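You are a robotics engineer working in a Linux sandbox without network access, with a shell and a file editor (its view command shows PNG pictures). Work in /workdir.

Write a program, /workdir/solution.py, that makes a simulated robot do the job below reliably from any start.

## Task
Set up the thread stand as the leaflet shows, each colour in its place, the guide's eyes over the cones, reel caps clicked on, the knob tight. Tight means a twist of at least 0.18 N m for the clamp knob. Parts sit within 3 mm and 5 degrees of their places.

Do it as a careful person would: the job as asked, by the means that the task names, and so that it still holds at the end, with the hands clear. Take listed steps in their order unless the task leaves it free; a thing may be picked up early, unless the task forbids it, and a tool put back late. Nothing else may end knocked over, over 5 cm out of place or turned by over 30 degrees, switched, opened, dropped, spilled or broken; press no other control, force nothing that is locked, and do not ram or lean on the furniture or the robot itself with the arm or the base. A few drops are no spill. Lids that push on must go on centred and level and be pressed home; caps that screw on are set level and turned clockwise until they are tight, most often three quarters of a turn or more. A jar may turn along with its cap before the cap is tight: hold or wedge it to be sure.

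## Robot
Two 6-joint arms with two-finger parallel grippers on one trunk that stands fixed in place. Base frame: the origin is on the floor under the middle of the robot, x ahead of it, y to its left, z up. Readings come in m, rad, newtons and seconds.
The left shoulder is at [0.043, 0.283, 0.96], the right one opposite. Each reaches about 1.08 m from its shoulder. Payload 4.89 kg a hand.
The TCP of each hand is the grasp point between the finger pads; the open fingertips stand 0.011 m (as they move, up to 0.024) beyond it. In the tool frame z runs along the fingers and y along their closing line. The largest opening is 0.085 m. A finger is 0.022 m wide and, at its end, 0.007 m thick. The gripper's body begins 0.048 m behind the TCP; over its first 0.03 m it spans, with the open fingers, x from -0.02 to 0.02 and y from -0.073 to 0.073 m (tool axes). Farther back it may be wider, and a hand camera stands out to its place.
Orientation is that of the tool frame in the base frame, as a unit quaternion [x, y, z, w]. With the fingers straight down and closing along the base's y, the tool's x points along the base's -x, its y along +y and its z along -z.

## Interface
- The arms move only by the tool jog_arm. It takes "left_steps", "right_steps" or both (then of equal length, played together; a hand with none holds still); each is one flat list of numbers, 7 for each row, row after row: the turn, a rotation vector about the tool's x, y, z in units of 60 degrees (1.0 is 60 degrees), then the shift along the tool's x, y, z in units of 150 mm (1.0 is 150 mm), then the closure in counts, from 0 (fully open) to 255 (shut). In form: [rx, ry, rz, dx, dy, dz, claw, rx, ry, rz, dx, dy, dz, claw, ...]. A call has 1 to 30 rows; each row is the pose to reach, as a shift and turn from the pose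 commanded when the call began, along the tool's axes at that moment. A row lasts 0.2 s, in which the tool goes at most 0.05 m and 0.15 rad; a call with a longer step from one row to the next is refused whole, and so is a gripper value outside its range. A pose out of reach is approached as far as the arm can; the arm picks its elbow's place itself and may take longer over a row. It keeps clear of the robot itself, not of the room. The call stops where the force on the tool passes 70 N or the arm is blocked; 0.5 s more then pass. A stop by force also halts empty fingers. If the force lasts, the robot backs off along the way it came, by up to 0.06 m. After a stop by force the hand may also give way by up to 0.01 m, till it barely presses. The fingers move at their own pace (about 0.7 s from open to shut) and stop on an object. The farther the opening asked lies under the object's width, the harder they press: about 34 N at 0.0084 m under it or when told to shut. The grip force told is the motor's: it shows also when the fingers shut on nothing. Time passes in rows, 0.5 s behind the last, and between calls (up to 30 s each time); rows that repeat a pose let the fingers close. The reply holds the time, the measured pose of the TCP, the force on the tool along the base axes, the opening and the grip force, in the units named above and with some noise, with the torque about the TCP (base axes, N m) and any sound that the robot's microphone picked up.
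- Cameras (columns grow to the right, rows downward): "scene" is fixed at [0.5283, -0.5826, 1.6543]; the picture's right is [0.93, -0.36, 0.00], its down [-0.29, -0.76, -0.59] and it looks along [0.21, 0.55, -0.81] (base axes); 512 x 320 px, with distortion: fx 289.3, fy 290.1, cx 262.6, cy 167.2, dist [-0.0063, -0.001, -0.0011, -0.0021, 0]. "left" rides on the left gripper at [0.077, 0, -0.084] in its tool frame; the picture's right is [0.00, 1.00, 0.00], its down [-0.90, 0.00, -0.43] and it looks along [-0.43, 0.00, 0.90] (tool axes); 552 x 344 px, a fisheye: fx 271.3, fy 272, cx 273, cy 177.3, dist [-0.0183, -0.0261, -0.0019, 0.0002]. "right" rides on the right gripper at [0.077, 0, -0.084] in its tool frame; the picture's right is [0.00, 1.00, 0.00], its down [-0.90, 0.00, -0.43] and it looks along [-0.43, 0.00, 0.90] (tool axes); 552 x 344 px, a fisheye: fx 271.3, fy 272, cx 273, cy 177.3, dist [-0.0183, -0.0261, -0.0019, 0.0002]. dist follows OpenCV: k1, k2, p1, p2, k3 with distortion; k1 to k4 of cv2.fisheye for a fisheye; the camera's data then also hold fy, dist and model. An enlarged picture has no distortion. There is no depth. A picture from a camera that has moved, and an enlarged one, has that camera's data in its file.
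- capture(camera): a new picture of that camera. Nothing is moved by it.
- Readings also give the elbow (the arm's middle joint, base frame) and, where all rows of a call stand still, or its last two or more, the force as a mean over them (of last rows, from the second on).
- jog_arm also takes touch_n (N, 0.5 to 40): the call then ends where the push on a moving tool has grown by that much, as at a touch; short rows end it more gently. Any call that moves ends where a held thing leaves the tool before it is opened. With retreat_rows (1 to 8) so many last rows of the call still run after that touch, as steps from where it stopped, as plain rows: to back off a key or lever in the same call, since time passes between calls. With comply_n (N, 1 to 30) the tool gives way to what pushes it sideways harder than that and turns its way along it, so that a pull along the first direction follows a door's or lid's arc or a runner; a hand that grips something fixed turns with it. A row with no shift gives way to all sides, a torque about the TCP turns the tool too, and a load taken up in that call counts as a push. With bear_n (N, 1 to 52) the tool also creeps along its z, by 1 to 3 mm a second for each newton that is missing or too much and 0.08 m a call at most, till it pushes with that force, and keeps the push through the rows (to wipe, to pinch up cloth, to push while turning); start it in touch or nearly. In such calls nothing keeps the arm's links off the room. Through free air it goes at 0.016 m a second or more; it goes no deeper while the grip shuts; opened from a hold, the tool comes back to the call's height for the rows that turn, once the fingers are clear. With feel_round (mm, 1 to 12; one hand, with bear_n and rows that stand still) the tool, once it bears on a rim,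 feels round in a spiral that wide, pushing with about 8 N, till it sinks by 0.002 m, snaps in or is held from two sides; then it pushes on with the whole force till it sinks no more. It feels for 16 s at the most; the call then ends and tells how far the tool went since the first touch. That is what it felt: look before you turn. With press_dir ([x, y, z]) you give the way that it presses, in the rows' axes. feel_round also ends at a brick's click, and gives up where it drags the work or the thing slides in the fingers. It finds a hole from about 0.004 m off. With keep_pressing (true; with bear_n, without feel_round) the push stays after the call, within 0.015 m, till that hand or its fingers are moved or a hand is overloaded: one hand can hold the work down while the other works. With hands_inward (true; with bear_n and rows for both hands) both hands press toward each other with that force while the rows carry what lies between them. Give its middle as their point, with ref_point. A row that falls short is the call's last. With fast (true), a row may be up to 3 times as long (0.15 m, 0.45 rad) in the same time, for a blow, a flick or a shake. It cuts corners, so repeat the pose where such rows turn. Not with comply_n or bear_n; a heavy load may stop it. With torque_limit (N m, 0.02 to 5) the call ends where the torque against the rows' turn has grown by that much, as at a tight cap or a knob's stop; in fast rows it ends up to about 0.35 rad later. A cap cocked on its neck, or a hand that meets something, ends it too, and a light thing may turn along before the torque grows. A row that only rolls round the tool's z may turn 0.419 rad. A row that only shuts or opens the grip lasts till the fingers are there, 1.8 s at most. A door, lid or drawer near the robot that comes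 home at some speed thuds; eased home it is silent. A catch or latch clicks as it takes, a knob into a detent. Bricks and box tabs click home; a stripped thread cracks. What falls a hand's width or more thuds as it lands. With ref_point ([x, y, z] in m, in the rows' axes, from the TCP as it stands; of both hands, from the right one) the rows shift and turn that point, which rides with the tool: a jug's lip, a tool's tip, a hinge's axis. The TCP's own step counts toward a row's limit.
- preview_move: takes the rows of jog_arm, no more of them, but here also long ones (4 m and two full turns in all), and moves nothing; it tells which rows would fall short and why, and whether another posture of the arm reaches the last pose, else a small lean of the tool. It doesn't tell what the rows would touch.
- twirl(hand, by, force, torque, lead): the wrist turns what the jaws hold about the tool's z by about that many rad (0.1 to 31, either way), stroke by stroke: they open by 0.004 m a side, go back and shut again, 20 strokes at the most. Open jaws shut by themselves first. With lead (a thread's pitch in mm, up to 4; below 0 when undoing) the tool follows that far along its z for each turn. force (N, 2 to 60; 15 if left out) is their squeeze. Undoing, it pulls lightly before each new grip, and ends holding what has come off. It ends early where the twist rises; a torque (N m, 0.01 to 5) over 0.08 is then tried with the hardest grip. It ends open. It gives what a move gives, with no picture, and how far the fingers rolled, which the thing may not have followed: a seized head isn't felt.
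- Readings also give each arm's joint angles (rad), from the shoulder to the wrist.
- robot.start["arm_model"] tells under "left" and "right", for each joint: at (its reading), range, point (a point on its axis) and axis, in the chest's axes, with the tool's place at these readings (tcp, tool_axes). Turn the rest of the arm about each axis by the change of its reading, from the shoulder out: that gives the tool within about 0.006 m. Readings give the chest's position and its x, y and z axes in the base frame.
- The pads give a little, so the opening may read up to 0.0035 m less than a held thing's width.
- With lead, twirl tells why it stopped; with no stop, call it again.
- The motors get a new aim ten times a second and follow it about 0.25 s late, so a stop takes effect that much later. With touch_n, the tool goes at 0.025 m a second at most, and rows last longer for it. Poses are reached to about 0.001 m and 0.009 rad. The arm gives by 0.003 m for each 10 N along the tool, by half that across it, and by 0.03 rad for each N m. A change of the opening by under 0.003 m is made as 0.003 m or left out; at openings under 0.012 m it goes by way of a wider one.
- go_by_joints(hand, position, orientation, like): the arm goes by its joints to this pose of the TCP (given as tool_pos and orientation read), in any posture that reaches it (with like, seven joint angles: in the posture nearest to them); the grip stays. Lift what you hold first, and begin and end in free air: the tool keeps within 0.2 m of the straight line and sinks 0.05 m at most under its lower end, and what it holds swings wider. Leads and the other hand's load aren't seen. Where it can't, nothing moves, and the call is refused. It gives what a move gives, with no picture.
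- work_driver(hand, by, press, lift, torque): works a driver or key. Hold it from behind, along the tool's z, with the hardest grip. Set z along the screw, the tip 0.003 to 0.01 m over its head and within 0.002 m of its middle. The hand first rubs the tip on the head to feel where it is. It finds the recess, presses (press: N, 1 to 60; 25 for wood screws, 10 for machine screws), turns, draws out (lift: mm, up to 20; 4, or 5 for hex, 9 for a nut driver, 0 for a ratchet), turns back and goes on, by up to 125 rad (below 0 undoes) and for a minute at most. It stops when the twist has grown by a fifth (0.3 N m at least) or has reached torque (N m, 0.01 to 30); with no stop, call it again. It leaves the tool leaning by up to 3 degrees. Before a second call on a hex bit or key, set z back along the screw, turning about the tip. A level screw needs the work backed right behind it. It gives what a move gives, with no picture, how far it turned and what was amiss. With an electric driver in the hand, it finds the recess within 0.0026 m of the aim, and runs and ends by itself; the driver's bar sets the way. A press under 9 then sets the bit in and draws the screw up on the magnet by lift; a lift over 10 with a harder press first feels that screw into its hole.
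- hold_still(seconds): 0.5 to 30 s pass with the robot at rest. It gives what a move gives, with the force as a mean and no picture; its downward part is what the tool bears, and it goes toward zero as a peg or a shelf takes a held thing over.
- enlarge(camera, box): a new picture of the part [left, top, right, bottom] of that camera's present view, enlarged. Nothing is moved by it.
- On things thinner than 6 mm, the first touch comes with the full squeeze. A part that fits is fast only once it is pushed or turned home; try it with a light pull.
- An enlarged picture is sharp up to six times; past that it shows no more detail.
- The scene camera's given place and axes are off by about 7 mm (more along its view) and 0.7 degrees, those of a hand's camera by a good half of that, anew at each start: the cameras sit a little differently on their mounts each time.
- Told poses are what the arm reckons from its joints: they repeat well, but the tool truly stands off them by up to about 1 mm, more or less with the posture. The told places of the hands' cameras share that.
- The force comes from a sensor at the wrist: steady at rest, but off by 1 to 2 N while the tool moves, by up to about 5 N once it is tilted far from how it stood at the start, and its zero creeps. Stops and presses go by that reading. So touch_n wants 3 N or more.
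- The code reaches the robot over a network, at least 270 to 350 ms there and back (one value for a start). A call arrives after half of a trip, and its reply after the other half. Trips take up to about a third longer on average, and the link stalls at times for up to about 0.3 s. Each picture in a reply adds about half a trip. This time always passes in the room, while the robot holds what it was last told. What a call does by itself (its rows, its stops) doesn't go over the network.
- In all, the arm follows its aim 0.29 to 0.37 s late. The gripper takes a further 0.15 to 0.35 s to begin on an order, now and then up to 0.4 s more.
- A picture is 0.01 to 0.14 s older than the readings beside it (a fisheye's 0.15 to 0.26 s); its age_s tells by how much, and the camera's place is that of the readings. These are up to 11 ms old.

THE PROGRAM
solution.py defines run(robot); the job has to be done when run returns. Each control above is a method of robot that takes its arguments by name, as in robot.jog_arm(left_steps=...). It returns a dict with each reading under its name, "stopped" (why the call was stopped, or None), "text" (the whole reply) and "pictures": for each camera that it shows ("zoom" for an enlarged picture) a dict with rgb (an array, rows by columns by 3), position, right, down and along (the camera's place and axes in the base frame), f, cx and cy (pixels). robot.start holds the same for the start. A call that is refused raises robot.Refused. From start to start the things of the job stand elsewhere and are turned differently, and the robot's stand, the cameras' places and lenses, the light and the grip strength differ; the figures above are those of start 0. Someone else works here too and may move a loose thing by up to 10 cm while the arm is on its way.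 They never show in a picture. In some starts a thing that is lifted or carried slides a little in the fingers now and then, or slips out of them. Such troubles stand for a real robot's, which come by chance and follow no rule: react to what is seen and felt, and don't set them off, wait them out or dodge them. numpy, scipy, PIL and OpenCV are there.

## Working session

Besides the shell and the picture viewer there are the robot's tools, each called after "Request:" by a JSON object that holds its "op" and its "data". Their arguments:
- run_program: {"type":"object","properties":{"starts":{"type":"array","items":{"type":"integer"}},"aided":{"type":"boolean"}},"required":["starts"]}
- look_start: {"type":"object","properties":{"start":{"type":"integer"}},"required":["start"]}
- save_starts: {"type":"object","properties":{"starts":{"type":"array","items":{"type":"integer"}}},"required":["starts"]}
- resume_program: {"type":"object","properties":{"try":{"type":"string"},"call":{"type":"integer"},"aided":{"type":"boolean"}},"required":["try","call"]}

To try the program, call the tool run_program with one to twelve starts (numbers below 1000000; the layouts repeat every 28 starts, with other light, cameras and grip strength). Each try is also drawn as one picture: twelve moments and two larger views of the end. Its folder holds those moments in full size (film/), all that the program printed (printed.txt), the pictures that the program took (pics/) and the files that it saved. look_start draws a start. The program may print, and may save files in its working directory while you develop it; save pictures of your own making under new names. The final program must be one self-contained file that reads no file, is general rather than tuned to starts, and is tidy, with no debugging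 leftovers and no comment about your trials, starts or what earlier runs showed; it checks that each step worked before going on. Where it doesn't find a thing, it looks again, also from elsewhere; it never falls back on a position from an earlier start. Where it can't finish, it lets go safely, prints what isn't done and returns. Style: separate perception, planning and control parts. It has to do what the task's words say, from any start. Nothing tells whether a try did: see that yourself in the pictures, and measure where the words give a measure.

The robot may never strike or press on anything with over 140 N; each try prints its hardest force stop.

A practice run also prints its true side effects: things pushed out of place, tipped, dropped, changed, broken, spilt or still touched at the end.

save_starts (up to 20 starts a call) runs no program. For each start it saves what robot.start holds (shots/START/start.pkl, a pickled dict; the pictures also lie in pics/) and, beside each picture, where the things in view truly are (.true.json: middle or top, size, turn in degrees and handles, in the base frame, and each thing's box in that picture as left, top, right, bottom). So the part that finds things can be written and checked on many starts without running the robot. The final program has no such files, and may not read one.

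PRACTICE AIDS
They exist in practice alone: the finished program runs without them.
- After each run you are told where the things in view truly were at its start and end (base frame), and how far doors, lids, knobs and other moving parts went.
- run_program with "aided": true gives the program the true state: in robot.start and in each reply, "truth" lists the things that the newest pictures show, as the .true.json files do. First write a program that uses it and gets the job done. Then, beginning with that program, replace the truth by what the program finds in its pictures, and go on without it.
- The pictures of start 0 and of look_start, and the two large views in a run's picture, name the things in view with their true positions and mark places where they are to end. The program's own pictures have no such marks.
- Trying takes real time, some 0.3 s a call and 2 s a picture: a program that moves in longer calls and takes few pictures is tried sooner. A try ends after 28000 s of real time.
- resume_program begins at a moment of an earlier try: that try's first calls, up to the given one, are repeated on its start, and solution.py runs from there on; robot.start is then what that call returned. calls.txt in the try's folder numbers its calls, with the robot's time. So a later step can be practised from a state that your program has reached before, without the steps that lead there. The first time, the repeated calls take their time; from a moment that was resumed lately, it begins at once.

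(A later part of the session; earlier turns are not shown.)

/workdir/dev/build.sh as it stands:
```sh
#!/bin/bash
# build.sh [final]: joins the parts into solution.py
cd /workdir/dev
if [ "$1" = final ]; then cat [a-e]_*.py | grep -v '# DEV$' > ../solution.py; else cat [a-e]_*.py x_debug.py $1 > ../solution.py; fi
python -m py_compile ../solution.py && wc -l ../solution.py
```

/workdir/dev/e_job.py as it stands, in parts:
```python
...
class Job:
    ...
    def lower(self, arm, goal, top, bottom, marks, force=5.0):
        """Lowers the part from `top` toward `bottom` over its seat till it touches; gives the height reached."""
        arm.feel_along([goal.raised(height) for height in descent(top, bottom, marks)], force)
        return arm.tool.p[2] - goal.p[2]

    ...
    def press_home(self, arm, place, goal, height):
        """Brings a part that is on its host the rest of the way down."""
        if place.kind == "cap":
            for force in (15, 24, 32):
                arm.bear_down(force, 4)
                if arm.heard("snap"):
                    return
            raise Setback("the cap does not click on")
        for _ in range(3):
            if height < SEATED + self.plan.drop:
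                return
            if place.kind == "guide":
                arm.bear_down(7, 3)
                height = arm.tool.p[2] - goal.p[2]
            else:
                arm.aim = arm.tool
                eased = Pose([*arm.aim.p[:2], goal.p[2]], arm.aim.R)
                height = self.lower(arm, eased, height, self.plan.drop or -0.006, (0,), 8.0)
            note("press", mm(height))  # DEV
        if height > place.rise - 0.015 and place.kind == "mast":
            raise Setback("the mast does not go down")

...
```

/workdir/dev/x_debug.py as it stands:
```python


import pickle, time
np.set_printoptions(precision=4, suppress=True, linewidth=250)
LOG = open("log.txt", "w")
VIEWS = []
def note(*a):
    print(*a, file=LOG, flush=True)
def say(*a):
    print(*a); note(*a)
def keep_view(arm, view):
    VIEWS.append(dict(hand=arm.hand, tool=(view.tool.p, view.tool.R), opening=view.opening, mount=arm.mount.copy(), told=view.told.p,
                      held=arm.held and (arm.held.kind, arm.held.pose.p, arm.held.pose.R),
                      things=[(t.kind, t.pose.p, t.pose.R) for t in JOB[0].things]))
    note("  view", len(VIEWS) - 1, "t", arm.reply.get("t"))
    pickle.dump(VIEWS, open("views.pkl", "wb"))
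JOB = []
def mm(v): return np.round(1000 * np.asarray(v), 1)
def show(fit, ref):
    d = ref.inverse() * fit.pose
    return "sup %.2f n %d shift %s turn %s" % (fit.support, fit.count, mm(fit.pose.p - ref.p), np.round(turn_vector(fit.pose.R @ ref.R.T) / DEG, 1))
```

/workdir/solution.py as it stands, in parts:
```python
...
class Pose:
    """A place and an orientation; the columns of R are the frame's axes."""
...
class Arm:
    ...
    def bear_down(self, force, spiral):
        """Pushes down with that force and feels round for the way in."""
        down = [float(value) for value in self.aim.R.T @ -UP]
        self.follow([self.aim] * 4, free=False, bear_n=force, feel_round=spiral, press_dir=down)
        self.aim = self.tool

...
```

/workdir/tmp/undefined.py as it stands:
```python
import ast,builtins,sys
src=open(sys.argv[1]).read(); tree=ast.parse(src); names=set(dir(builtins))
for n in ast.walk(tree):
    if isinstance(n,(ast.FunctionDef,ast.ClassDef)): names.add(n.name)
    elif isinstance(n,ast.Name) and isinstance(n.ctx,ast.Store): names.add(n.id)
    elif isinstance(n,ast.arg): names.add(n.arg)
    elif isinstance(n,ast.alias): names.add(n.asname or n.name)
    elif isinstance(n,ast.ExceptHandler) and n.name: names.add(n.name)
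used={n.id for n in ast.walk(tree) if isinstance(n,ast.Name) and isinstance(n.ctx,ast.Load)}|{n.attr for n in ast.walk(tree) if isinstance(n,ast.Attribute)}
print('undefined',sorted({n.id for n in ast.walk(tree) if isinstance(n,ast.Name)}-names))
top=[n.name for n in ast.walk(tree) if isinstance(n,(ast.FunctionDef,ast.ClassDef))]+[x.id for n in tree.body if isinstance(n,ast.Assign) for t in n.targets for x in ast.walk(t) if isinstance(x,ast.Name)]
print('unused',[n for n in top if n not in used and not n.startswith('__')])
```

Request:
{"op": "run_program", "data": {"starts": [3,4,6], "aided": true}}

```text
start 3: the program ran to its end; ended at 1304 s after 544 calls; force stops 0; side effects: none; picture: runs/018_start3/film.png
truly, at the start (base frame, m): thread stand base middle [0.86, -0.023, 0.782], turned -97.0 degrees; cone holder middle [0.894, 0.191, 0.765], turned 116.0 degrees; cone holder middle [0.822, 0.517, 0.765], turned 62.0 degrees; cone holder middle [0.967, 0.333, 0.765], turned 78.0 degrees; red overlock cone middle [0.685, 0.311, 0.796], turned 118.0 degrees; yellow overlock cone middle [0.941, 0.47, 0.796], turned 138.0 degrees; blue overlock cone middle [0.712, 0.438, 0.796], turned 13.0 degrees; green cotton reel middle [0.646, -0.077, 0.767], turned -131.0 degrees; purple cotton reel middle [0.609, -0.321, 0.767], turned -154.0 degrees; pin cushion middle [0.824, -0.463, 0.758], turned 91.0 degrees; guide mast middle [0.834, -0.267, 0.849], turned -116.0 degrees; thread guide middle [0.663, 0.068, 0.747], turned -55.0 degrees; reel cap middle [0.736, -0.29, 0.748], turned -50.0 degrees; reel cap middle [0.728, -0.21, 0.748], turned -100.0 degrees; clamp knob middle [0.639, -0.232, 0.752], turned -105.0 degrees; mast block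 middle [0.834, -0.267, 0.756], turned -116.0 degrees
truly, at the end (base frame, m): thread stand base middle [0.859, -0.023, 0.782], turned -97.0 degrees; cone holder middle [0.857, -0.114, 0.779], turned 100.0 degrees; cone holder middle [0.878, 0.066, 0.779], turned 21.0 degrees; cone holder middle [0.868, -0.024, 0.779], turned 60.0 degrees; red overlock cone middle [0.879, 0.066, 0.814], turned 103.0 degrees; yellow overlock cone middle [0.868, -0.024, 0.814], turned 101.0 degrees; blue overlock cone middle [0.857, -0.113, 0.814], turned -23.0 degrees; green cotton reel middle [0.82, 0.082, 0.781], turned -137.0 degrees; purple cotton reel middle [0.814, 0.028, 0.781], turned -161.0 degrees; pin cushion middle [0.799, -0.102, 0.772], turned 59.0 degrees; guide mast middle [0.917, -0.03, 0.857], turned -97.0 degrees; thread guide middle [0.894, -0.027, 0.941], turned -97.0 degrees; reel cap middle [0.813, 0.028, 0.817], turned -66.0 degrees; reel cap middle [0.82, 0.083, 0.817], turned -156.0 degrees; clamp knob middle [0.917, -0.03, 0.96], turned 101.0 degrees
calibrated 0.92 [ 0.8597 -0.023   0.7403] -97.0 [ 3.4 -3.6 -1.7 -2.7 -5.8 -2.9] [  1.5  -0.7  -3.6 -10.5  -2.4   5.8]
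will drop ['cap', 'knob', 'cushion', 'holder']
mast r25 tries 0 h 1.1>1.1 | sup 0.99 [0.3 2.8 1.5] tilt 0.4 yaw 0.0
DROP holder share 0.54 [0.8471 0.3114 0.8756]
holder: the left arm was stopped: the held thing left the tool
   examined holder sup 0.90 [0.8469 0.31   0.7405] tilt 0
   looked round: base 0.94 missing []
holder l5 tries 0 h 0.0>0.0 | sup 0.94 [-0.3  0.1 -0.8] tilt 0.2 yaw -0.0
holder l15 tries 0 h -0.0>-0.0 | sup 0.84 [ 1.4 -0.2 -0.6] tilt 0.2 yaw -0.0
holder l20 tries 0 h 0.4>0.4 | sup 0.79 [ 1.  -0.7 -0.6] tilt 0.1 yaw 0.0
red cone l10 tries 0 h 0.2>0.2 | sup 0.99 [0.2 0.3 0.4] tilt 0.3 yaw 0.0
yellow cone l15 tries 0 h 0.1>0.1 | sup 0.99 [ 0.3 -0.3  0.6] tilt 0.3 yaw 0.0
blue cone l25 tries 0 h 0.3>0.3 | sup 0.95 [ 0.1 -0.3  0.5] tilt 0.3 yaw -0.0
green reel l5 tries 0 h 0.4>0.4 | sup 0.98 [ 0.3 -0.4  0.1] tilt 0.7 yaw 0.0
purple reel r5 tries 0 h -0.1>-0.1 | sup 0.97 [ 0.7 -0.1 -0. ] tilt 0.6 yaw -0.0
DROP cap share 0.62 [ 0.7851 -0.0269  0.8742]
cap: the left arm was stopped: the held thing left the tool
   examined cap sup 0.97 [ 0.7846 -0.0275  0.7526] tilt 0
   looked round: base 0.86 missing []
cap l0 tries 0 h 1.0>-0.3 | sup 0.96 [0.2 0.5 0.5] tilt 0.3 yaw 0.0
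cap r0 tries 0 h 9.7>0.9 | sup 0.95 [-0.3 -0.   0.6] tilt 0.1 yaw -0.0
DROP cushion share 0.46 [ 0.8133 -0.3019  0.8754]
   lies: pin cushion [0.768, -0.4, 0.76] 90
cushion: the right arm was stopped: the held thing left the tool
   examined cushion sup 0.88 [ 0.7605 -0.4157  0.7587] tilt 90
   looked round: base 0.92 missing []
   examined cushion sup 0.90 [ 0.6398 -0.0318  0.7402] tilt 0
cushion l15 tries 0 h 0.9>0.9 | sup 0.96 [ 0.1 -0.3  1.3] tilt 0.2 yaw 0.0
guide r-35 tries 0 h 1.2>1.2 | sup 0.82 [1.1 2.  0.4] tilt 1.5 yaw 0.1
DROP knob share 0.55 [ 0.7312 -0.1627  0.948 ]
   lies: clamp knob [0.705, -0.21, 0.752] 180
knob: the right arm was stopped: the held thing left the tool
   examined knob sup 0.90 [ 0.7049 -0.2093  0.7636] tilt 180
   looked round: base 0.94 missing []
   examined knob sup 0.93 [ 0.6703 -0.1432  0.7464] tilt 67
   examined knob sup 0.83 [ 0.6932 -0.0346  0.7396] tilt 0
knob r25 tries 0 h 6.7>6.7 | sup 0.83 [1.1 0.5 5.2] tilt 0.6 yaw -0.0
tight after 6.04 turns
knob height -0.4, guide askew -1.9
knob height -0.7, guide askew -0.3
The thread stand is set up.

start 4: the program ran to its end; ended at 903 s after 360 calls; force stops 0; side effects: none; picture: runs/018_start4/film.png
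truly, at the start (base frame, m): thread stand base middle [0.861, -0.002, 0.782], turned -87.0 degrees; cone holder middle [0.884, 0.213, 0.765], turned -122.0 degrees; cone holder middle [0.666, 0.37, 0.765], turned -148.0 degrees; cone holder middle [0.713, 0.124, 0.765], turned -29.0 degrees; red overlock cone middle [0.853, 0.451, 0.796], turned -109.0 degrees; yellow overlock cone middle [1.052, 0.322, 0.796], turned -137.0 degrees; blue overlock cone middle [0.786, 0.307, 0.796], turned 153.0 degrees; green cotton reel middle [0.61, -0.43, 0.767], turned 177.0 degrees; purple cotton reel middle [0.973, -0.367, 0.767], turned -113.0 degrees; pin cushion middle [0.808, -0.487, 0.758], turned 40.0 degrees; guide mast middle [0.819, -0.244, 0.849], turned -58.0 degrees; thread guide middle [0.683, -0.065, 0.747], turned -94.0 degrees; reel cap middle [0.63, -0.365, 0.748], turned -25.0 degrees; reel cap middle [0.648, -0.25, 0.748], turned -91.0 degrees; clamp knob middle [0.905, -0.271, 0.752], turned -18.0 degrees; mast block middle [0.819, -0.244, 0.756], turned -58.0 degrees
truly, at the end (base frame, m): thread stand base middle [0.86, -0.001, 0.782], turned -86.0 degrees; cone holder middle [0.875, -0.091, 0.779], turned -148.0 degrees; cone holder middle [0.863, 0.089, 0.779], turned -175.0 degrees; cone holder middle [0.869, -0.001, 0.779], turned -136.0 degrees; red overlock cone middle [0.863, 0.089, 0.814], turned -136.0 degrees; yellow overlock cone middle [0.869, -0.001, 0.814], turned -153.0 degrees; blue overlock cone middle [0.875, -0.09, 0.814], turned 128.0 degrees; green cotton reel middle [0.802, 0.095, 0.781], turned 98.0 degrees; purple cotton reel middle [0.806, 0.04, 0.781], turned -100.0 degrees; pin cushion middle [0.815, -0.089, 0.772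], turned 64.0 degrees; guide mast middle [0.918, 0.002, 0.857], turned -86.0 degrees; thread guide middle [0.835, -0.011, 0.787], turned -86.0 degrees; reel cap middle [0.805, 0.04, 0.817], turned -21.0 degrees; reel cap middle [0.802, 0.095, 0.817], turned -59.0 degrees; clamp knob middle [0.905, -0.271, 0.752], turned -18.0 degrees
sup 0.86 [0.1 0.2 0.1] tilt 0.4 yaw 0.0
holder r-10 tries 0 h -0.1>-0.1 | sup 0.79 [0.2 0.4 0.5] tilt 0.3 yaw -0.0
holder l20 tries 0 h 0.1>0.1 | sup 0.80 [ 1.   0.  -0.2] tilt 0.3 yaw -0.0
red cone l5 tries 0 h 0.4>0.4 | sup 0.99 [-0.2  0.3  1.8] tilt 0.6 yaw -0.0
yellow cone: something has been moved
   looked round: base 0.89 missing []
yellow cone l30 tries 0 h -0.1>-0.1 | sup 0.95 [0.7 0.3 0.9] tilt 0.6 yaw -0.0
DROP blue cone share 0.18 [0.7867 0.3069 0.8472]
blue cone: the left arm was stopped: the held thing left the tool
   examined blue cone sup 0.96 [0.7887 0.3068 0.7387] tilt 0
   looked round: base 0.88 missing []
blue cone l25 tries 0 h -0.7>-0.7 | sup 0.95 [0.8 0.1 0.4] tilt 0.7 yaw 0.0
DROP green reel share 0.27 [ 0.6241 -0.3919  0.8759]
   lies: green cotton reel [0.626, -0.427, 0.755] 90
green reel: the right arm was stopped: the held thing left the tool
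   examined green reel sup 0.99 [ 0.6251 -0.4541  0.755 ] tilt 90
   looked round: base 0.89 missing []
   examined green reel sup 0.98 [ 0.7202 -0.3179  0.7399] tilt 0
green reel r15 tries 0 h 0.6>0.6 | sup 0.97 [ 0.1 -0.2  0.3] tilt 0.3 yaw 0.0
purple reel r10 tries 0 h -0.1>-0.1 | sup 0.97 [ 0.6 -0.1  0. ] tilt 0.4 yaw 0.0
DROP cap share 0.10 [ 0.6492 -0.2487  0.787 ]
   lies: green cotton reel [0.803, 0.095, 0.781] 180
cap: the left arm was stopped: the held thing left the tool
   examined cap sup 0.97 [ 0.6661 -0.2553  0.7392] tilt 0
   looked round: base 0.86 missing []
cap l5 tries 0 h 1.8>-0.0 | sup 0.92 [-0.   0.4  0.8] tilt 0.6 yaw -0.0
cap r0 tries 0 h 1.7>0.3 | sup 0.87 [-0.4 -0.3  0.6] tilt 0.4 yaw 0.0
cushion r15 tries 0 h 1.0>1.0 | sup 0.90 [ 0.4 -0.3  1. ] tilt 0.1 yaw 0.0
DROP guide share 0.70 [ 0.8483 -0.0137  0.9547]
   lies: green cotton reel [0.802, 0.095, 0.781] 180
   lies: thread guide [0.835, -0.011, 0.787] 88
guide: the left arm was stopped: the held thing left the tool
   examined guide sup 0.28 [ 1.1058 -0.637   0.7401] tilt 0
   examined guide sup 0.00 [ 1.294 -0.386  0.74 ] tilt 0
   examined guide sup 0.28 [0.9658 0.6778 0.7368] tilt 0
   looked round: base 0.91 missing ['guide']
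   examined guide sup 0.17 [ 1.1742 -0.6273  0.7401] tilt 0
   looked round: base 0.85 missing ['guide']
   examined guide sup 0.26 [ 1.1081 -0.6373  0.74  ] tilt 0
   examined guide sup 0.26 [1.1085 0.6559 0.74  ] tilt 0
   looked round: base 0.79 missing ['guide']
Stopped: the guide is not to be found. Not done: fit the guide, fit the knob, tighten the knob, straighten the guide.

start 6: the program ran to its end; ended at 1403 s after 558 calls; force stops 0; side effects: none; picture: runs/018_start6/film.png
truly, at the start (base frame, m): thread stand base middle [0.793, 0.006, 0.782], turned -87.0 degrees; cone holder middle [0.807, 0.533, 0.765], turned 96.0 degrees; cone holder middle [0.844, 0.231, 0.765], turned 56.0 degrees; cone holder middle [0.806, 0.439, 0.765], turned -137.0 degrees; red overlock cone middle [0.938, 0.048, 0.796], turned 53.0 degrees; yellow overlock cone middle [0.919, 0.457, 0.796], turned -8.0 degrees; blue overlock cone middle [0.686, 0.339, 0.796], turned -12.0 degrees; green cotton reel middle [0.605, -0.181, 0.767], turned -69.0 degrees; purple cotton reel middle [0.854, -0.366, 0.767], turned 83.0 degrees; pin cushion middle [1.038, -0.333, 0.758], turned -90.0 degrees; guide mast middle [0.764, -0.272, 0.849], turned -91.0 degrees; thread guide middle [0.619, 0.081, 0.747], turned -89.0 degrees; reel cap middle [0.841, -0.277, 0.748], turned 26.0 degrees; reel cap middle [0.955, -0.135, 0.748], turned -36.0 degrees; clamp knob middle [0.683, -0.243, 0.752], turned -15.0 degrees; mast block middle [0.764, -0.272, 0.756], turned -91.0 degrees
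truly, at the end (base frame, m): thread stand base middle [0.792, 0.006, 0.782], turned -87.0 degrees; cone holder middle [0.805, -0.083, 0.779], turned 55.0 degrees; cone holder middle [0.8, 0.006, 0.779], turned -81.0 degrees; cone holder middle [0.795, 0.096, 0.779], turned -164.0 degrees; red overlock cone middle [0.796, 0.096, 0.814], turned 46.0 degrees; yellow overlock cone middle [0.801, 0.006, 0.814], turned -24.0 degrees; blue overlock cone middle [0.805, -0.084, 0.814], turned -49.0 degrees; green cotton reel middle [0.735, 0.103, 0.781], turned -56.0 degrees; purple cotton reel middle [0.738, 0.048, 0.781], turned 96.0 degrees; pin cushion middle [0.747, -0.082, 0.772], turned -96.0 degrees; guide mast middle [0.85, 0.009, 0.857], turned 96.0 degrees; thread guide middle [0.827, 0.007, 0.941], turned -86.0 degrees; reel cap middle [0.734, 0.103, 0.817], turned 19.0 degrees; reel cap middle [0.738, 0.048, 0.817], turned -3.0 degrees; clamp knob middle [0.85, 0.009, 0.96], turned 27.0 degrees
[ 0.8009 -0.1508  0.8752]
   lies: guide mast [0.689, -0.159, 0.745] 90
mast: the right arm was stopped: the held thing left the tool
   examined mast sup 0.88 [ 0.7897 -0.1547  0.7436] tilt 90
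   looked round: base 0.94 missing []
   examined mast sup 0.84 [ 0.826  -0.4738  0.7437] tilt 90
mast r-55 tries 0 h 0.6>0.6 | sup 0.71 [ 0.3 -0.   2.3] tilt 0.2 yaw -0.0
DROP holder share 0.60 [0.8028 0.2945 0.8754]
holder: the left arm was stopped: the held thing left the tool
   examined holder sup 0.18 [0.9897 0.6401 0.767 ] tilt 111
   examined holder sup 0.92 [0.8072 0.2949 0.7396] tilt 0
   looked round: base 0.95 missing []
holder l0 tries 0 h 0.1>0.1 | sup 0.86 [ 0.4  0.3 -0.2] tilt 0.1 yaw -0.0
holder l-5 tries 0 h -0.5>-0.5 | sup 0.87 [0.1 0.2 0.2] tilt 1.4 yaw 0.0
holder l10 tries 0 h 16.0>-0.0 | sup 0.93 [-0.5  0.1 -0.8] tilt 0.1 yaw -0.0
red cone l20 tries 0 h 0.4>0.4 | sup 0.98 [0.4 0.2 0.8] tilt 0.4 yaw 0.0
yellow cone l10 tries 0 h 0.4>0.4 | sup 0.99 [ 0.8 -0.2  1.2] tilt 0.4 yaw -0.0
blue cone l10 tries 0 h -0.2>-0.2 | sup 0.98 [ 0.1 -0.7  0.3] tilt 0.6 yaw -0.0
green reel l5 tries 0 h 0.2>0.2 | sup 0.96 [0.6 0.  0.5] tilt 0.8 yaw 0.0
purple reel r0 tries 0 h 0.2>0.2 | sup 0.97 [0.5 0.3 0.3] tilt 0.7 yaw 0.0
cap r0 tries 0 h 1.2>-0.1 | sup 0.92 [-0.2 -0.   0.2] tilt 0.3 yaw -0.0
cap r15 tries 0 h 1.3>0.1 | sup 0.91 [-0.5 -0.3  0.7] tilt 0.0 yaw 0.0
DROP cushion share 0.31 [ 1.0098 -0.3079  0.9053]
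cushion: the right arm was stopped: the held thing left the tool
   examined cushion sup 0.79 [ 0.9357 -0.172   0.7408] tilt 0
   looked round: base 0.92 missing []
cushion r15 tries 0 h 1.8>1.8 | sup 0.92 [-0.5 -0.2  1.9] tilt 0.1 yaw -0.0
guide l15 tries 0 h 14.0>13.4 | sup 0.41 [-2.4 -3.1  2.1] tilt 0.9 yaw -1.8
guide: the guide does not sit in its place
   looked round: base 0.92 missing []
guide l15 tries 0 h -0.7>-0.7 | sup 0.95 [-0.1 -0.5 -0.1] tilt 1.6 yaw 0.0
DROP knob share 0.10 [ 0.6822 -0.2417  0.7862]
   lies: clamp knob [0.707, -0.231, 0.754] 90
knob: the left arm was stopped: the held thing left the tool
   examined knob sup 0.91 [ 0.6956 -0.2359  0.7533] tilt 90
   looked round: base 0.81 missing []
   examined knob sup 0.99 [ 0.6706 -0.0598  0.7461] tilt 67
   examined knob sup 0.83 [ 0.6584 -0.0041  0.7392] tilt 0
knob l10 tries 0 h 6.5>6.5 | sup 0.85 [0.3 0.8 5. ] tilt 1.1 yaw -0.0
tight after 6.06 turns
knob height -0.9, guide askew -3.3
knob height -1.1, guide askew -3.8
knob height -0.7, guide askew -1.1
The thread stand is set up.
```

```bash
cd /workdir && grep -n "== guide" -A48 runs/018_start6/log.txt | cut -c1-250 | sed -n 1,60p
```

```text
509:== guide left cost 2.1 Grip(width=0.018, floor=0.002, crossing=0.013, azimuths=(0, 3.141592653589793), offset=-0.04, cost=1.7777777777777781, spare=0.016) 0 mast
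510-  jog right 24 {}  t 728.9 p [ 0.4199 -0.498   1.1217] off [-0.1  2.   1.7] F [ 0.1  0.6 -0.4] M [-0.09  0.02 -0.01] open 0.0485 []
511-  jog left 17 {}  t 733.9 p [0.641  0.1256 0.8886] off [-0.196  -0.3367  0.1278] F [ 0.1  1.4 -0.2] M [-0.19  0.03 -0.01] open 0.0340 []
512-  view 80 t 733.9
513-refit guide sup 0.98 n 102 shift [-0.6  0.4  0.1] turn [ 0.  0. -0.]
514-  jog left 7 {}  t 736.9 p [0.6408 0.1259 0.7869] off [ 0.1652 -0.429  -0.0607] F [0.3 0.8 0.1] M [-0.09  0.05 -0.01] open 0.0340 []
515-  view 81 t 736.9
516-refit guide sup 0.92 n 71 shift [-0.   0.8  0.5] turn [0. 0. 0.]
517-  jog left 2 {}  t 738.9 p [0.6407 0.1273 0.7751] off [ 0.1262  0.1964 -0.3167] F [0.6 0.9 0.1] M [-0.1   0.11 -0.01] open 0.0340 []
518-  jog left 2 {'touch_n': 4.5}  t 740.4 p [0.6413 0.1271 0.7679] off [ 0.7262 -0.0036 -0.0325] F [0.2 1.1 0.2] M [-0.13  0.06  0.  ] open 0.0340 []
519-  jog left 1 {}  t 742.2 p [0.6412 0.1272 0.7682] off [0.6262 0.0964 0.2675] F [0.1 1.1 0.2] M [-0.1   0.03  0.01] open 0.0182 []
520-  jog left 4 {}  t 744.0 p [0.641  0.1272 0.788 ] off [0.4262 0.0964 0.0675] F [ 0.4  1.3 -0.9] M [-0.17  0.09  0.  ] open 0.0182 []
521-  jog left 14 {}  t 747.8 p [0.8121 0.0507 1.0017] off [-0.3791 -0.1533 -0.231 ] F [ 0.1  0.9 -0.7] M [-0.11  0.04 -0.02] open 0.0182 []
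522-  view 82 t 747.8
523-held guide sup 0.97 n 64 shift [-0.3 -0.3  0.1] turn [-0.2  0.1 -0. ] in tool [-0.3 -0.3 -0. ]
524-track mast sup 0.86 n 69 shift [-0. -0.  0.] turn [-0.  -0.   0.1]
525-  jog left 2 {}  t 749.9 p [0.8477 0.0536 0.9904] off [0.2667 0.3149 0.061 ] F [ 0.3  1.  -0.5] M [-0.1   0.06 -0.01] open 0.0182 []
526-  jog left 19 {'touch_n': 5.0} stopped in row 11 (left hand): the force on the tool changed by as much as was asked; the commanded pose now l t 753.0 p [0.8477 0.0526 0.9753] off [ 0.2667 -0.6851 20.961 ] F [0.1 1.  1. ] M [-0.17  0.03  0.  ] ope
527-enter 0 [0. 0. 0.] height 14.0
528-  jog left 4 {'bear_n': 7, 'feel_round': 3}  t 770.7 p [0.8455 0.0533 0.9748] off [-1.9566 -0.0126 -0.4993] F [0.5 0.9 5.4] M [-0.29  0.08 -0.03] open 0.0182 []
529-press 13.5
530-  jog left 4 {'bear_n': 7, 'feel_round': 3}  t 787.9 p [0.8424 0.0526 0.9747] off [-3.1 -0.7 -0.1] F [1.  0.9 5.4] M [-0.33  0.05 -0.02] open 0.0182 []
531-press 13.4
532-  jog left 4 {'bear_n': 7, 'feel_round': 3}  t 805.1 p [0.8401 0.0527 0.9747] off [-2.3  0.1  0. ] F [0.9 1.1 5.6] M [-0.37  0.02  0.02] open 0.0182 []
533-press 13.4
534-  jog left 1 {}  t 807.2 p [0.8402 0.0529 0.9747] off [0.1 0.2 0. ] F [0.7 1.2 0. ] M [-0.15  0.12 -0.01] open 0.0261 []
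535-  jog left 3 {}  t 808.8 p [0.8401 0.0528 0.9904] off [-0.1 -0.1 -4.3] F [ 0.2  1.  -0.8] M [-0.18  0.04  0.  ] open 0.0261 []
536-  view 83 t 808.8
537-track base sup 0.92 n 73 shift [-0.5  0.1  1. ] turn [ 0.  0. -0.]
538-guide l15 tries 0 h 14.0>13.4 | sup 0.41 [-2.4 -3.1  2.1] tilt 0.9 yaw -1.8
539-SETBACK the guide does not sit in its place
540-  jog left 5 {}  t 811.6 p [0.8401 0.0523 1.0308] off [ 0.  -0.5  0.4] F [ 0.6  0.8 -0.4] M [-0.11  0.11 -0.03] open 0.0261 []
541-  jog left 17 {}  t 816.9 p [0.6546 0.1388 1.1878] off [-0.4342 -1.2     0.6769] F [ 0.5 -0.1 -0.2] M [0.05 0.13 0.  ] open 0.0851 []
542-  view 84 t 816.9
543-  jog left 12 {}  t 820.8 p [0.6547 0.4189 1.1891] off [-0.3342 -1.1     1.9769] F [ 0.6 -0.9  0.5] M [0.18 0.12 0.02] open 0.0851 []
544-  view 85 t 820.8
545-  jog left 12 {}  t 824.8 p [0.4193 0.4993 1.1203] off [-0.7 -0.7  0.3] F [ 0.7  0.6 -0.1] M [-0.04  0.13  0.01] open 0.0851 []
546-  jog right 16 {}  t 829.7 p [ 0.6553 -0.1402  1.1871] off [ 0.2658 -0.2    -0.0231] F [-0.8 -0.3 -0.5] M [ 0.01 -0.13  0.02] open 0.0851 []
547-  view 86 t 829.7
548-  jog right 12 {}  t 833.7 p [ 0.655 -0.42   1.187] off [-0.0342  0.     -0.1231] F [-0.4  0.7 -1. ] M [-0.12 -0.08 -0.02] open 0.0851 []
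549-  view 87 t 833.7
550-    base [0.7916 0.0056 0.7396] -87
551-    leaflet [ 1.0043 -0.059   0.7441] -90
552-    block [ 0.7624 -0.2713  0.7381] -91
553-    knob [ 0.6821 -0.2424  0.7385] 0
554-    mast [0.8488 0.0089 0.7536] -87
555-    holder [0.7944 0.0955 0.7536] -87
556-    holder [0.7995 0.0061 0.7536] -87
557-    holder [ 0.8047 -0.0833  0.7536] -87
--
568:== guide left cost 2.1 Grip(width=0.018, floor=0.002, crossing=0.013, azimuths=(0, 3.141592653589793), offset=-0.04, cost=1.7777777777777781, spare=0.016) 0 mast
569-  jog right 12 {}  t 838.1 p [ 0.4198 -0.5003  1.1203] off [-0.2 -0.3  0.3] F [0.  0.2 0.3] M [-0.02  0.   -0.01] open 0.0851 []
570-  jog left 20 {}  t 844.0 p [0.8396 0.0526 0.9833] off [0.1193 0.0397 0.2299] F [0.3 0.7 0. ] M [-0.11  0.04  0.  ] open 0.0343 []
571-  view 88 t 844.0
572-refit guide sup 0.84 n 88 shift [0.8 1.8 0.1] turn [-0.   0.  -0.6]
573-  jog left 2 {}  t 846.0 p [0.8406 0.0542 0.9715] off [-0.0751 -0.1466  0.3435] F [ 0.2  1.  -0.2] M [-0.15  0.04 -0.01] open 0.0343 []
574-  jog left 2 {'touch_n': 4.5}  t 847.4 p [0.8405 0.0542 0.9627] off [-0.1751 -0.1466  0.015 ] F [-0.1  0.8  0. ] M [-0.12 -0.01 -0.01] open 0.0343 []
575-  jog left 1 {}  t 849.2 p [0.8406 0.0543 0.9629] off [-0.0751 -0.0466  0.215 ] F [0.3 1.2 0. ] M [-0.17  0.04  0.  ] open 0.0182 []
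576-  jog left 5 {}  t 851.2 p [0.8404 0.0545 0.9974] off [-0.2751  0.1534 -0.33  ] F [ 0.4  1.1 -1.1] M [-0.14  0.05 -0.02] open 0.0182 []
577-  jog left 6 {}  t 853.5 p [0.812  0.0512 1.0027] off [ 0.3646  0.2683 -0.3326] F [ 0.6  1.1 -0.8] M [-0.1   0.09 -0.01] open 0.0182 []
```

View /workdir/runs/018_start4/film.png

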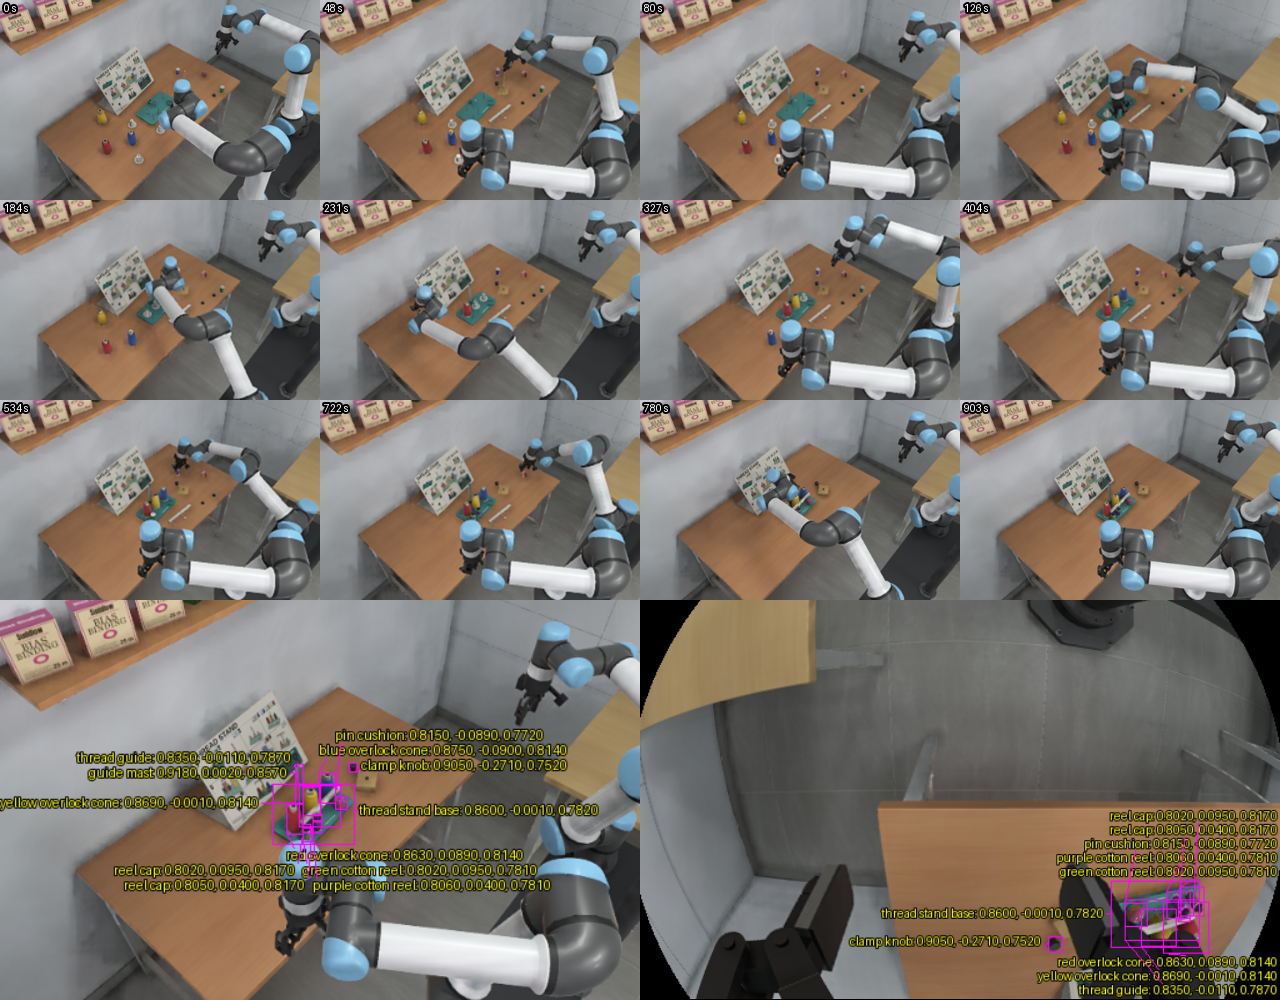

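```bash
cd /workdir && sed -n 578,590p runs/018_start6/log.txt | cut -c1-100,180-330; grep -h "^guide" runs/01[5-8]*/printed.txt | grep tries; grep -h "^mast" runs/01[5-8]*/printed.txt | grep tries; cat tmp/crop.py
```

```text
  view 89 t 853.5
held guide sup 1.00 n 63 shift [-0.2 -1.5 -0.6] turn [-2.4 -0.2  0.4] in tool [-1.3 -0.3  1. ]
track mast sup 0.79 n 60 shift [-1.9  0.6 -0.1] turn [-0.  -0.8 -0.8]
  jog left 2 {}  t 855.8 p [0.8423 0.0539 0.9938] off [-0.0877 -0.1001  0.1788] F [-0.1  1.  -0.8] M
  jog left 19 {'touch_n': 5.0} stopped in row 18 (left hand): the force on the tool changed by as mu[0.0123 0.2999 6.2788] F [-0.3  1.1  0.8] M [-0.21 -0.01  0.02] open 0.0182 []
enter 0 [0. 0. 0.] height -0.7
  jog left 1 {}  t 862.4 p [0.8424 0.0541 0.964 ] off [0.0146 0.1025 0.1001] F [ 0.3  0.9 -0.3] M [-
  jog left 4 {}  t 864.2 p [0.8422 0.054  0.9945] off [-0.2    -0.1     0.1338] F [ 0.8  0.8 -0.2] M
  view 90 t 864.2
track base sup 0.89 n 19 shift [-0.4 -0.4  0.2] turn [ 0.  0. -0.]
guide l15 tries 0 h -0.7>-0.7 | sup 0.95 [-0.1 -0.5 -0.1] tilt 1.6 yaw 0.0
== knob left cost 0.3 Grip(width=0.028, floor=0.01, crossing=0.021, azimuths=None, offset=0.0, cost=
  jog left 19 {}  t 870.1 p [ 0.6801 -0.2411  0.8974] off [ 0.2622 -0.046  -1.7879] F [0.6 0.1 0.2] 
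guide l0 tries 0 h 0.5>0.5 | sup 0.99 [1.2 0.1 0.1] tilt 0.1 yaw 0.1
guide l40 tries 1 h 15.2>14.8 | sup 0.86 [-0.8 -0.9  1.6] tilt 1.7 yaw -0.1
guide l0 tries 0 h 2.4>2.4 | sup 0.96 [ 0.4 -0.5  2.7] tilt 0.4 yaw 0.2
guide r25 tries 0 h 0.6>0.6 | sup 0.94 [ 1.3  0.8 -0.2] tilt 0.6 yaw -0.1
guide r0 tries 0 h 13.9>13.1 | sup 0.97 [-0.7 -0.2  0.1] tilt 0.1 yaw -0.4
guide l0 tries 0 h -0.4>-0.4 | sup 0.99 [ 0.7 -1.   0.5] tilt 0.6 yaw 0.2
guide r-35 tries 0 h 1.2>1.2 | sup 0.82 [1.1 2.  0.4] tilt 1.5 yaw 0.1
guide l15 tries 0 h 14.0>13.4 | sup 0.41 [-2.4 -3.1  2.1] tilt 0.9 yaw -1.8
guide l15 tries 0 h -0.7>-0.7 | sup 0.95 [-0.1 -0.5 -0.1] tilt 1.6 yaw 0.0
mast r15 tries 0 h -0.6>-0.6 | sup 0.99 [-0.2  0.   0.1] tilt 0.1 yaw 0.3
mast r25 tries 0 h 0.4>0.4 | sup 0.93 [-0.2 -0.  -0.1] tilt 0.1 yaw -0.1
mast r0 tries 0 h -0.1>-0.1 | sup 0.86 [-0.2 -0.1  4.6] tilt 0.1 yaw 0.1
mast l0 tries 0 h 1.6>1.6 | sup 0.87 [-0.  -0.  -1.6] tilt 0.3 yaw 0.2
mast r15 tries 0 h -0.0>-0.0 | sup 0.93 [-0.   0.2  1.3] tilt 0.9 yaw -0.3
mast r25 tries 0 h -0.5>-0.5 | sup 1.00 [-0.2  0.1  0.2] tilt 0.1 yaw -0.3
mast r15 tries 0 h 0.2>0.2 | sup 1.00 [-0.   0.1 -0. ] tilt 0.0 yaw 0.3
mast r25 tries 0 h 1.1>1.1 | sup 0.99 [0.3 2.8 1.5] tilt 0.4 yaw 0.0
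mast r25 tries 0 h 0.4>0.4 | sup 0.96 [0.4 0.2 0.4] tilt 0.9 yaw 0.0
mast r-55 tries 0 h 0.6>0.6 | sup 0.71 [ 0.3 -0.   2.3] tilt 0.2 yaw -0.0
# usage: crop.py rundir:idx[:kind] ...   crops round the held thing (or kind), with the prior (blue) and the fit (green/red)
import sys,os
exec(open('/workdir/dev/off.py').read())
C={}; ims=[]
for a in sys.argv[1:]:
    d,i,*k=a.split(':'); d=glob.glob('/workdir/runs/'+d.replace('_','_start'))[0]
    if d not in C: C[d]=runviews(d)
    v=C[d][int(i)]
    if k:
        prior=min((t for t in v.things if t.kind.endswith(k[0])),key=lambda t:np.linalg.norm(t.pose.p-v.tool.p)); fit=locate_loose(prior,[v],v.things)
    else:
        prior=Thing(v.held.kind,v.tool*v.held.pose); fit=locate_held(v.held,v,v.things)
    print(a,prior.kind,'%.2f'%fit.support,(1000*(v.tool.local(fit.pose.p)-v.tool.local(prior.pose.p))).round(1))
    c=v.project(prior.middle); h=int(np.linalg.norm(BOUNDS[prior.kind].half)/v.pixel_size(prior.middle)*1.15); S=600/(2*h)
    M=np.array([[S,0,-S*(c[0]-h)],[0,S,-S*(c[1]-h)]])
    im=cv2.warpAffine((v.rgb[:,:,::-1]**0.8*255).astype(np.uint8),M,(600,600),flags=cv2.INTER_CUBIC)
    for t,col in ((prior,(255,200,0)),(Thing(prior.kind,fit.pose),(0,255,0))):
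        e=EdgeSet.of_thing(v,t,[o for o in v.things if o is not prior])
        for u in e.projected(t.pose)[0]:
            cv2.circle(im,tuple(np.round((M@np.r_[u,1])*8).astype(int)),12,col,-1,cv2.LINE_AA,3)
    cv2.putText(im,a,(5,20),0,0.6,(255,255,0),2); ims.append(im)
sheet(ims,min(3,len(ims)))
```

```bash
cd /workdir && grep -n "== green reel\|== purple reel\|examined green\|  view" runs/018_start4/log.txt | awk '/green reel/ && !s {s=1} s' | head -24 | cut -c1-90
```

```text
289:== green reel right cost 0.3 Grip(width=0.03, floor=0.035, crossing=0.048, azimuths=No
292:  view 42 t 386.9
295:  view 43 t 389.6
309:  view 44 t 410.0
311:  view 45 t 413.9
314:  view 46 t 422.6
316:  view 47 t 426.5
319:  view 48 t 434.8
321:  view 49 t 439.5
323:   examined green reel sup 0.99 [ 0.6251 -0.4541  0.755 ] tilt 90
342:== green reel right cost 3.3 Grip(width=0.028, floor=0, crossing=0.0275, azimuths=None
344:  view 50 t 448.7
347:  view 51 t 451.4
358:  view 52 t 475.5
360:  view 53 t 480.2
362:   examined green reel sup 0.98 [ 0.7202 -0.3179  0.7399] tilt 0
363:== green reel right cost 0.3 Grip(width=0.03, floor=0.035, crossing=0.048, azimuths=No
365:  view 54 t 490.0
368:  view 55 t 492.7
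375:  view 56 t 505.4
383:  view 57 t 516.8
386:== purple reel right cost 2.6 Grip(width=0.03, floor=0.035, crossing=0.048, azimuths=N
388:  view 58 t 524.7
391:  view 59 t 527.4
```

```bash
cd /workdir && python tmp/crop.py 018_4:43:"green reel" 018_4:55:"green reel" 018_4:51:"green reel"
```

```text
018_4:43:green reel green reel 0.97 [ 0.4  0.1 -0.4]
018_4:55:green reel green reel 0.98 [ 0.5 -0.  -0.4]
018_4:51:green reel green reel 0.82 [-0.2 -0.1  0.8]
```

View /workdir/tmp/g.png

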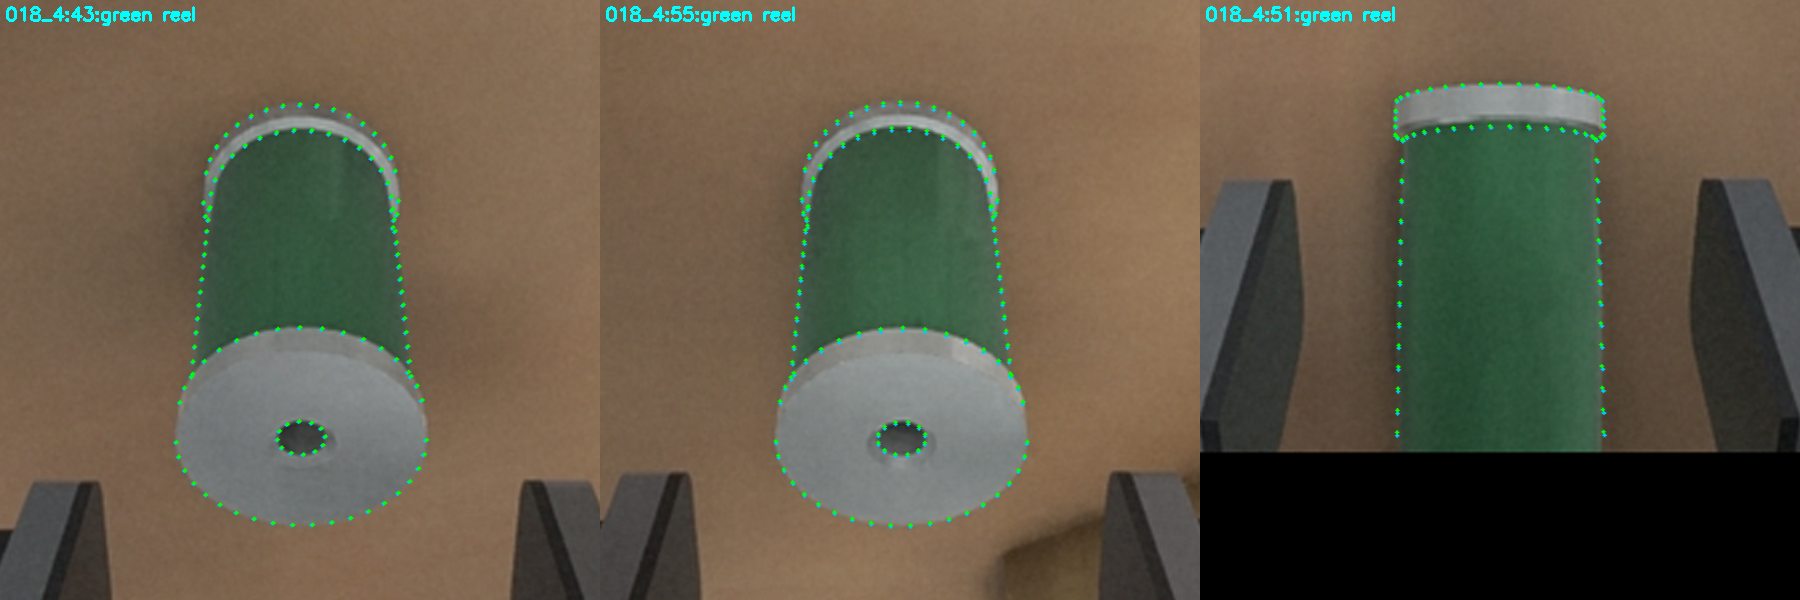

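```bash
cd /workdir && ls runs/018_start6 runs/018_start6/film && python - <<'E'
p='dev/e_job.py'; s=open(p).read()
old=s[s.index("            if place.kind == \"guide\":\n                arm.bear_down(7, 3)"):s.index("            note(\"press\", mm(height))")]
new='''            arm.aim = arm.tool
            eased = Pose([*arm.aim.p[:2], goal.p[2]], arm.aim.R)
            height = self.lower(arm, eased, height, self.plan.drop or -0.006, (0,), 8.0)
'''
s=s.replace(old,new); open(p,'w').write(s)
p='dev/x_debug.py'; s=open(p).read()
s=s.replace("def say(*a):\n    print(*a); note(*a)","def say(*a):\n    note('SAY', *a)"); open(p,'w').write(s)
E
dev/build.sh && python tmp/undefined.py solution.py
```

```text
runs/018_start6:
calls.txt
film
film.png
log.txt
pics
printed.txt
solution.py
truths.pkl
views.pkl

runs/018_start6/film:
00_0s.png
01_48s.png
02_101s.png
03_153s.png
04_212s.png
05_347s.png
06_475s.png
07_729s.png
08_856s.png
09_999s.png
10_1230s.png
11_1403s.png
2190 ../solution.py
undefined []
unused ['run']
```

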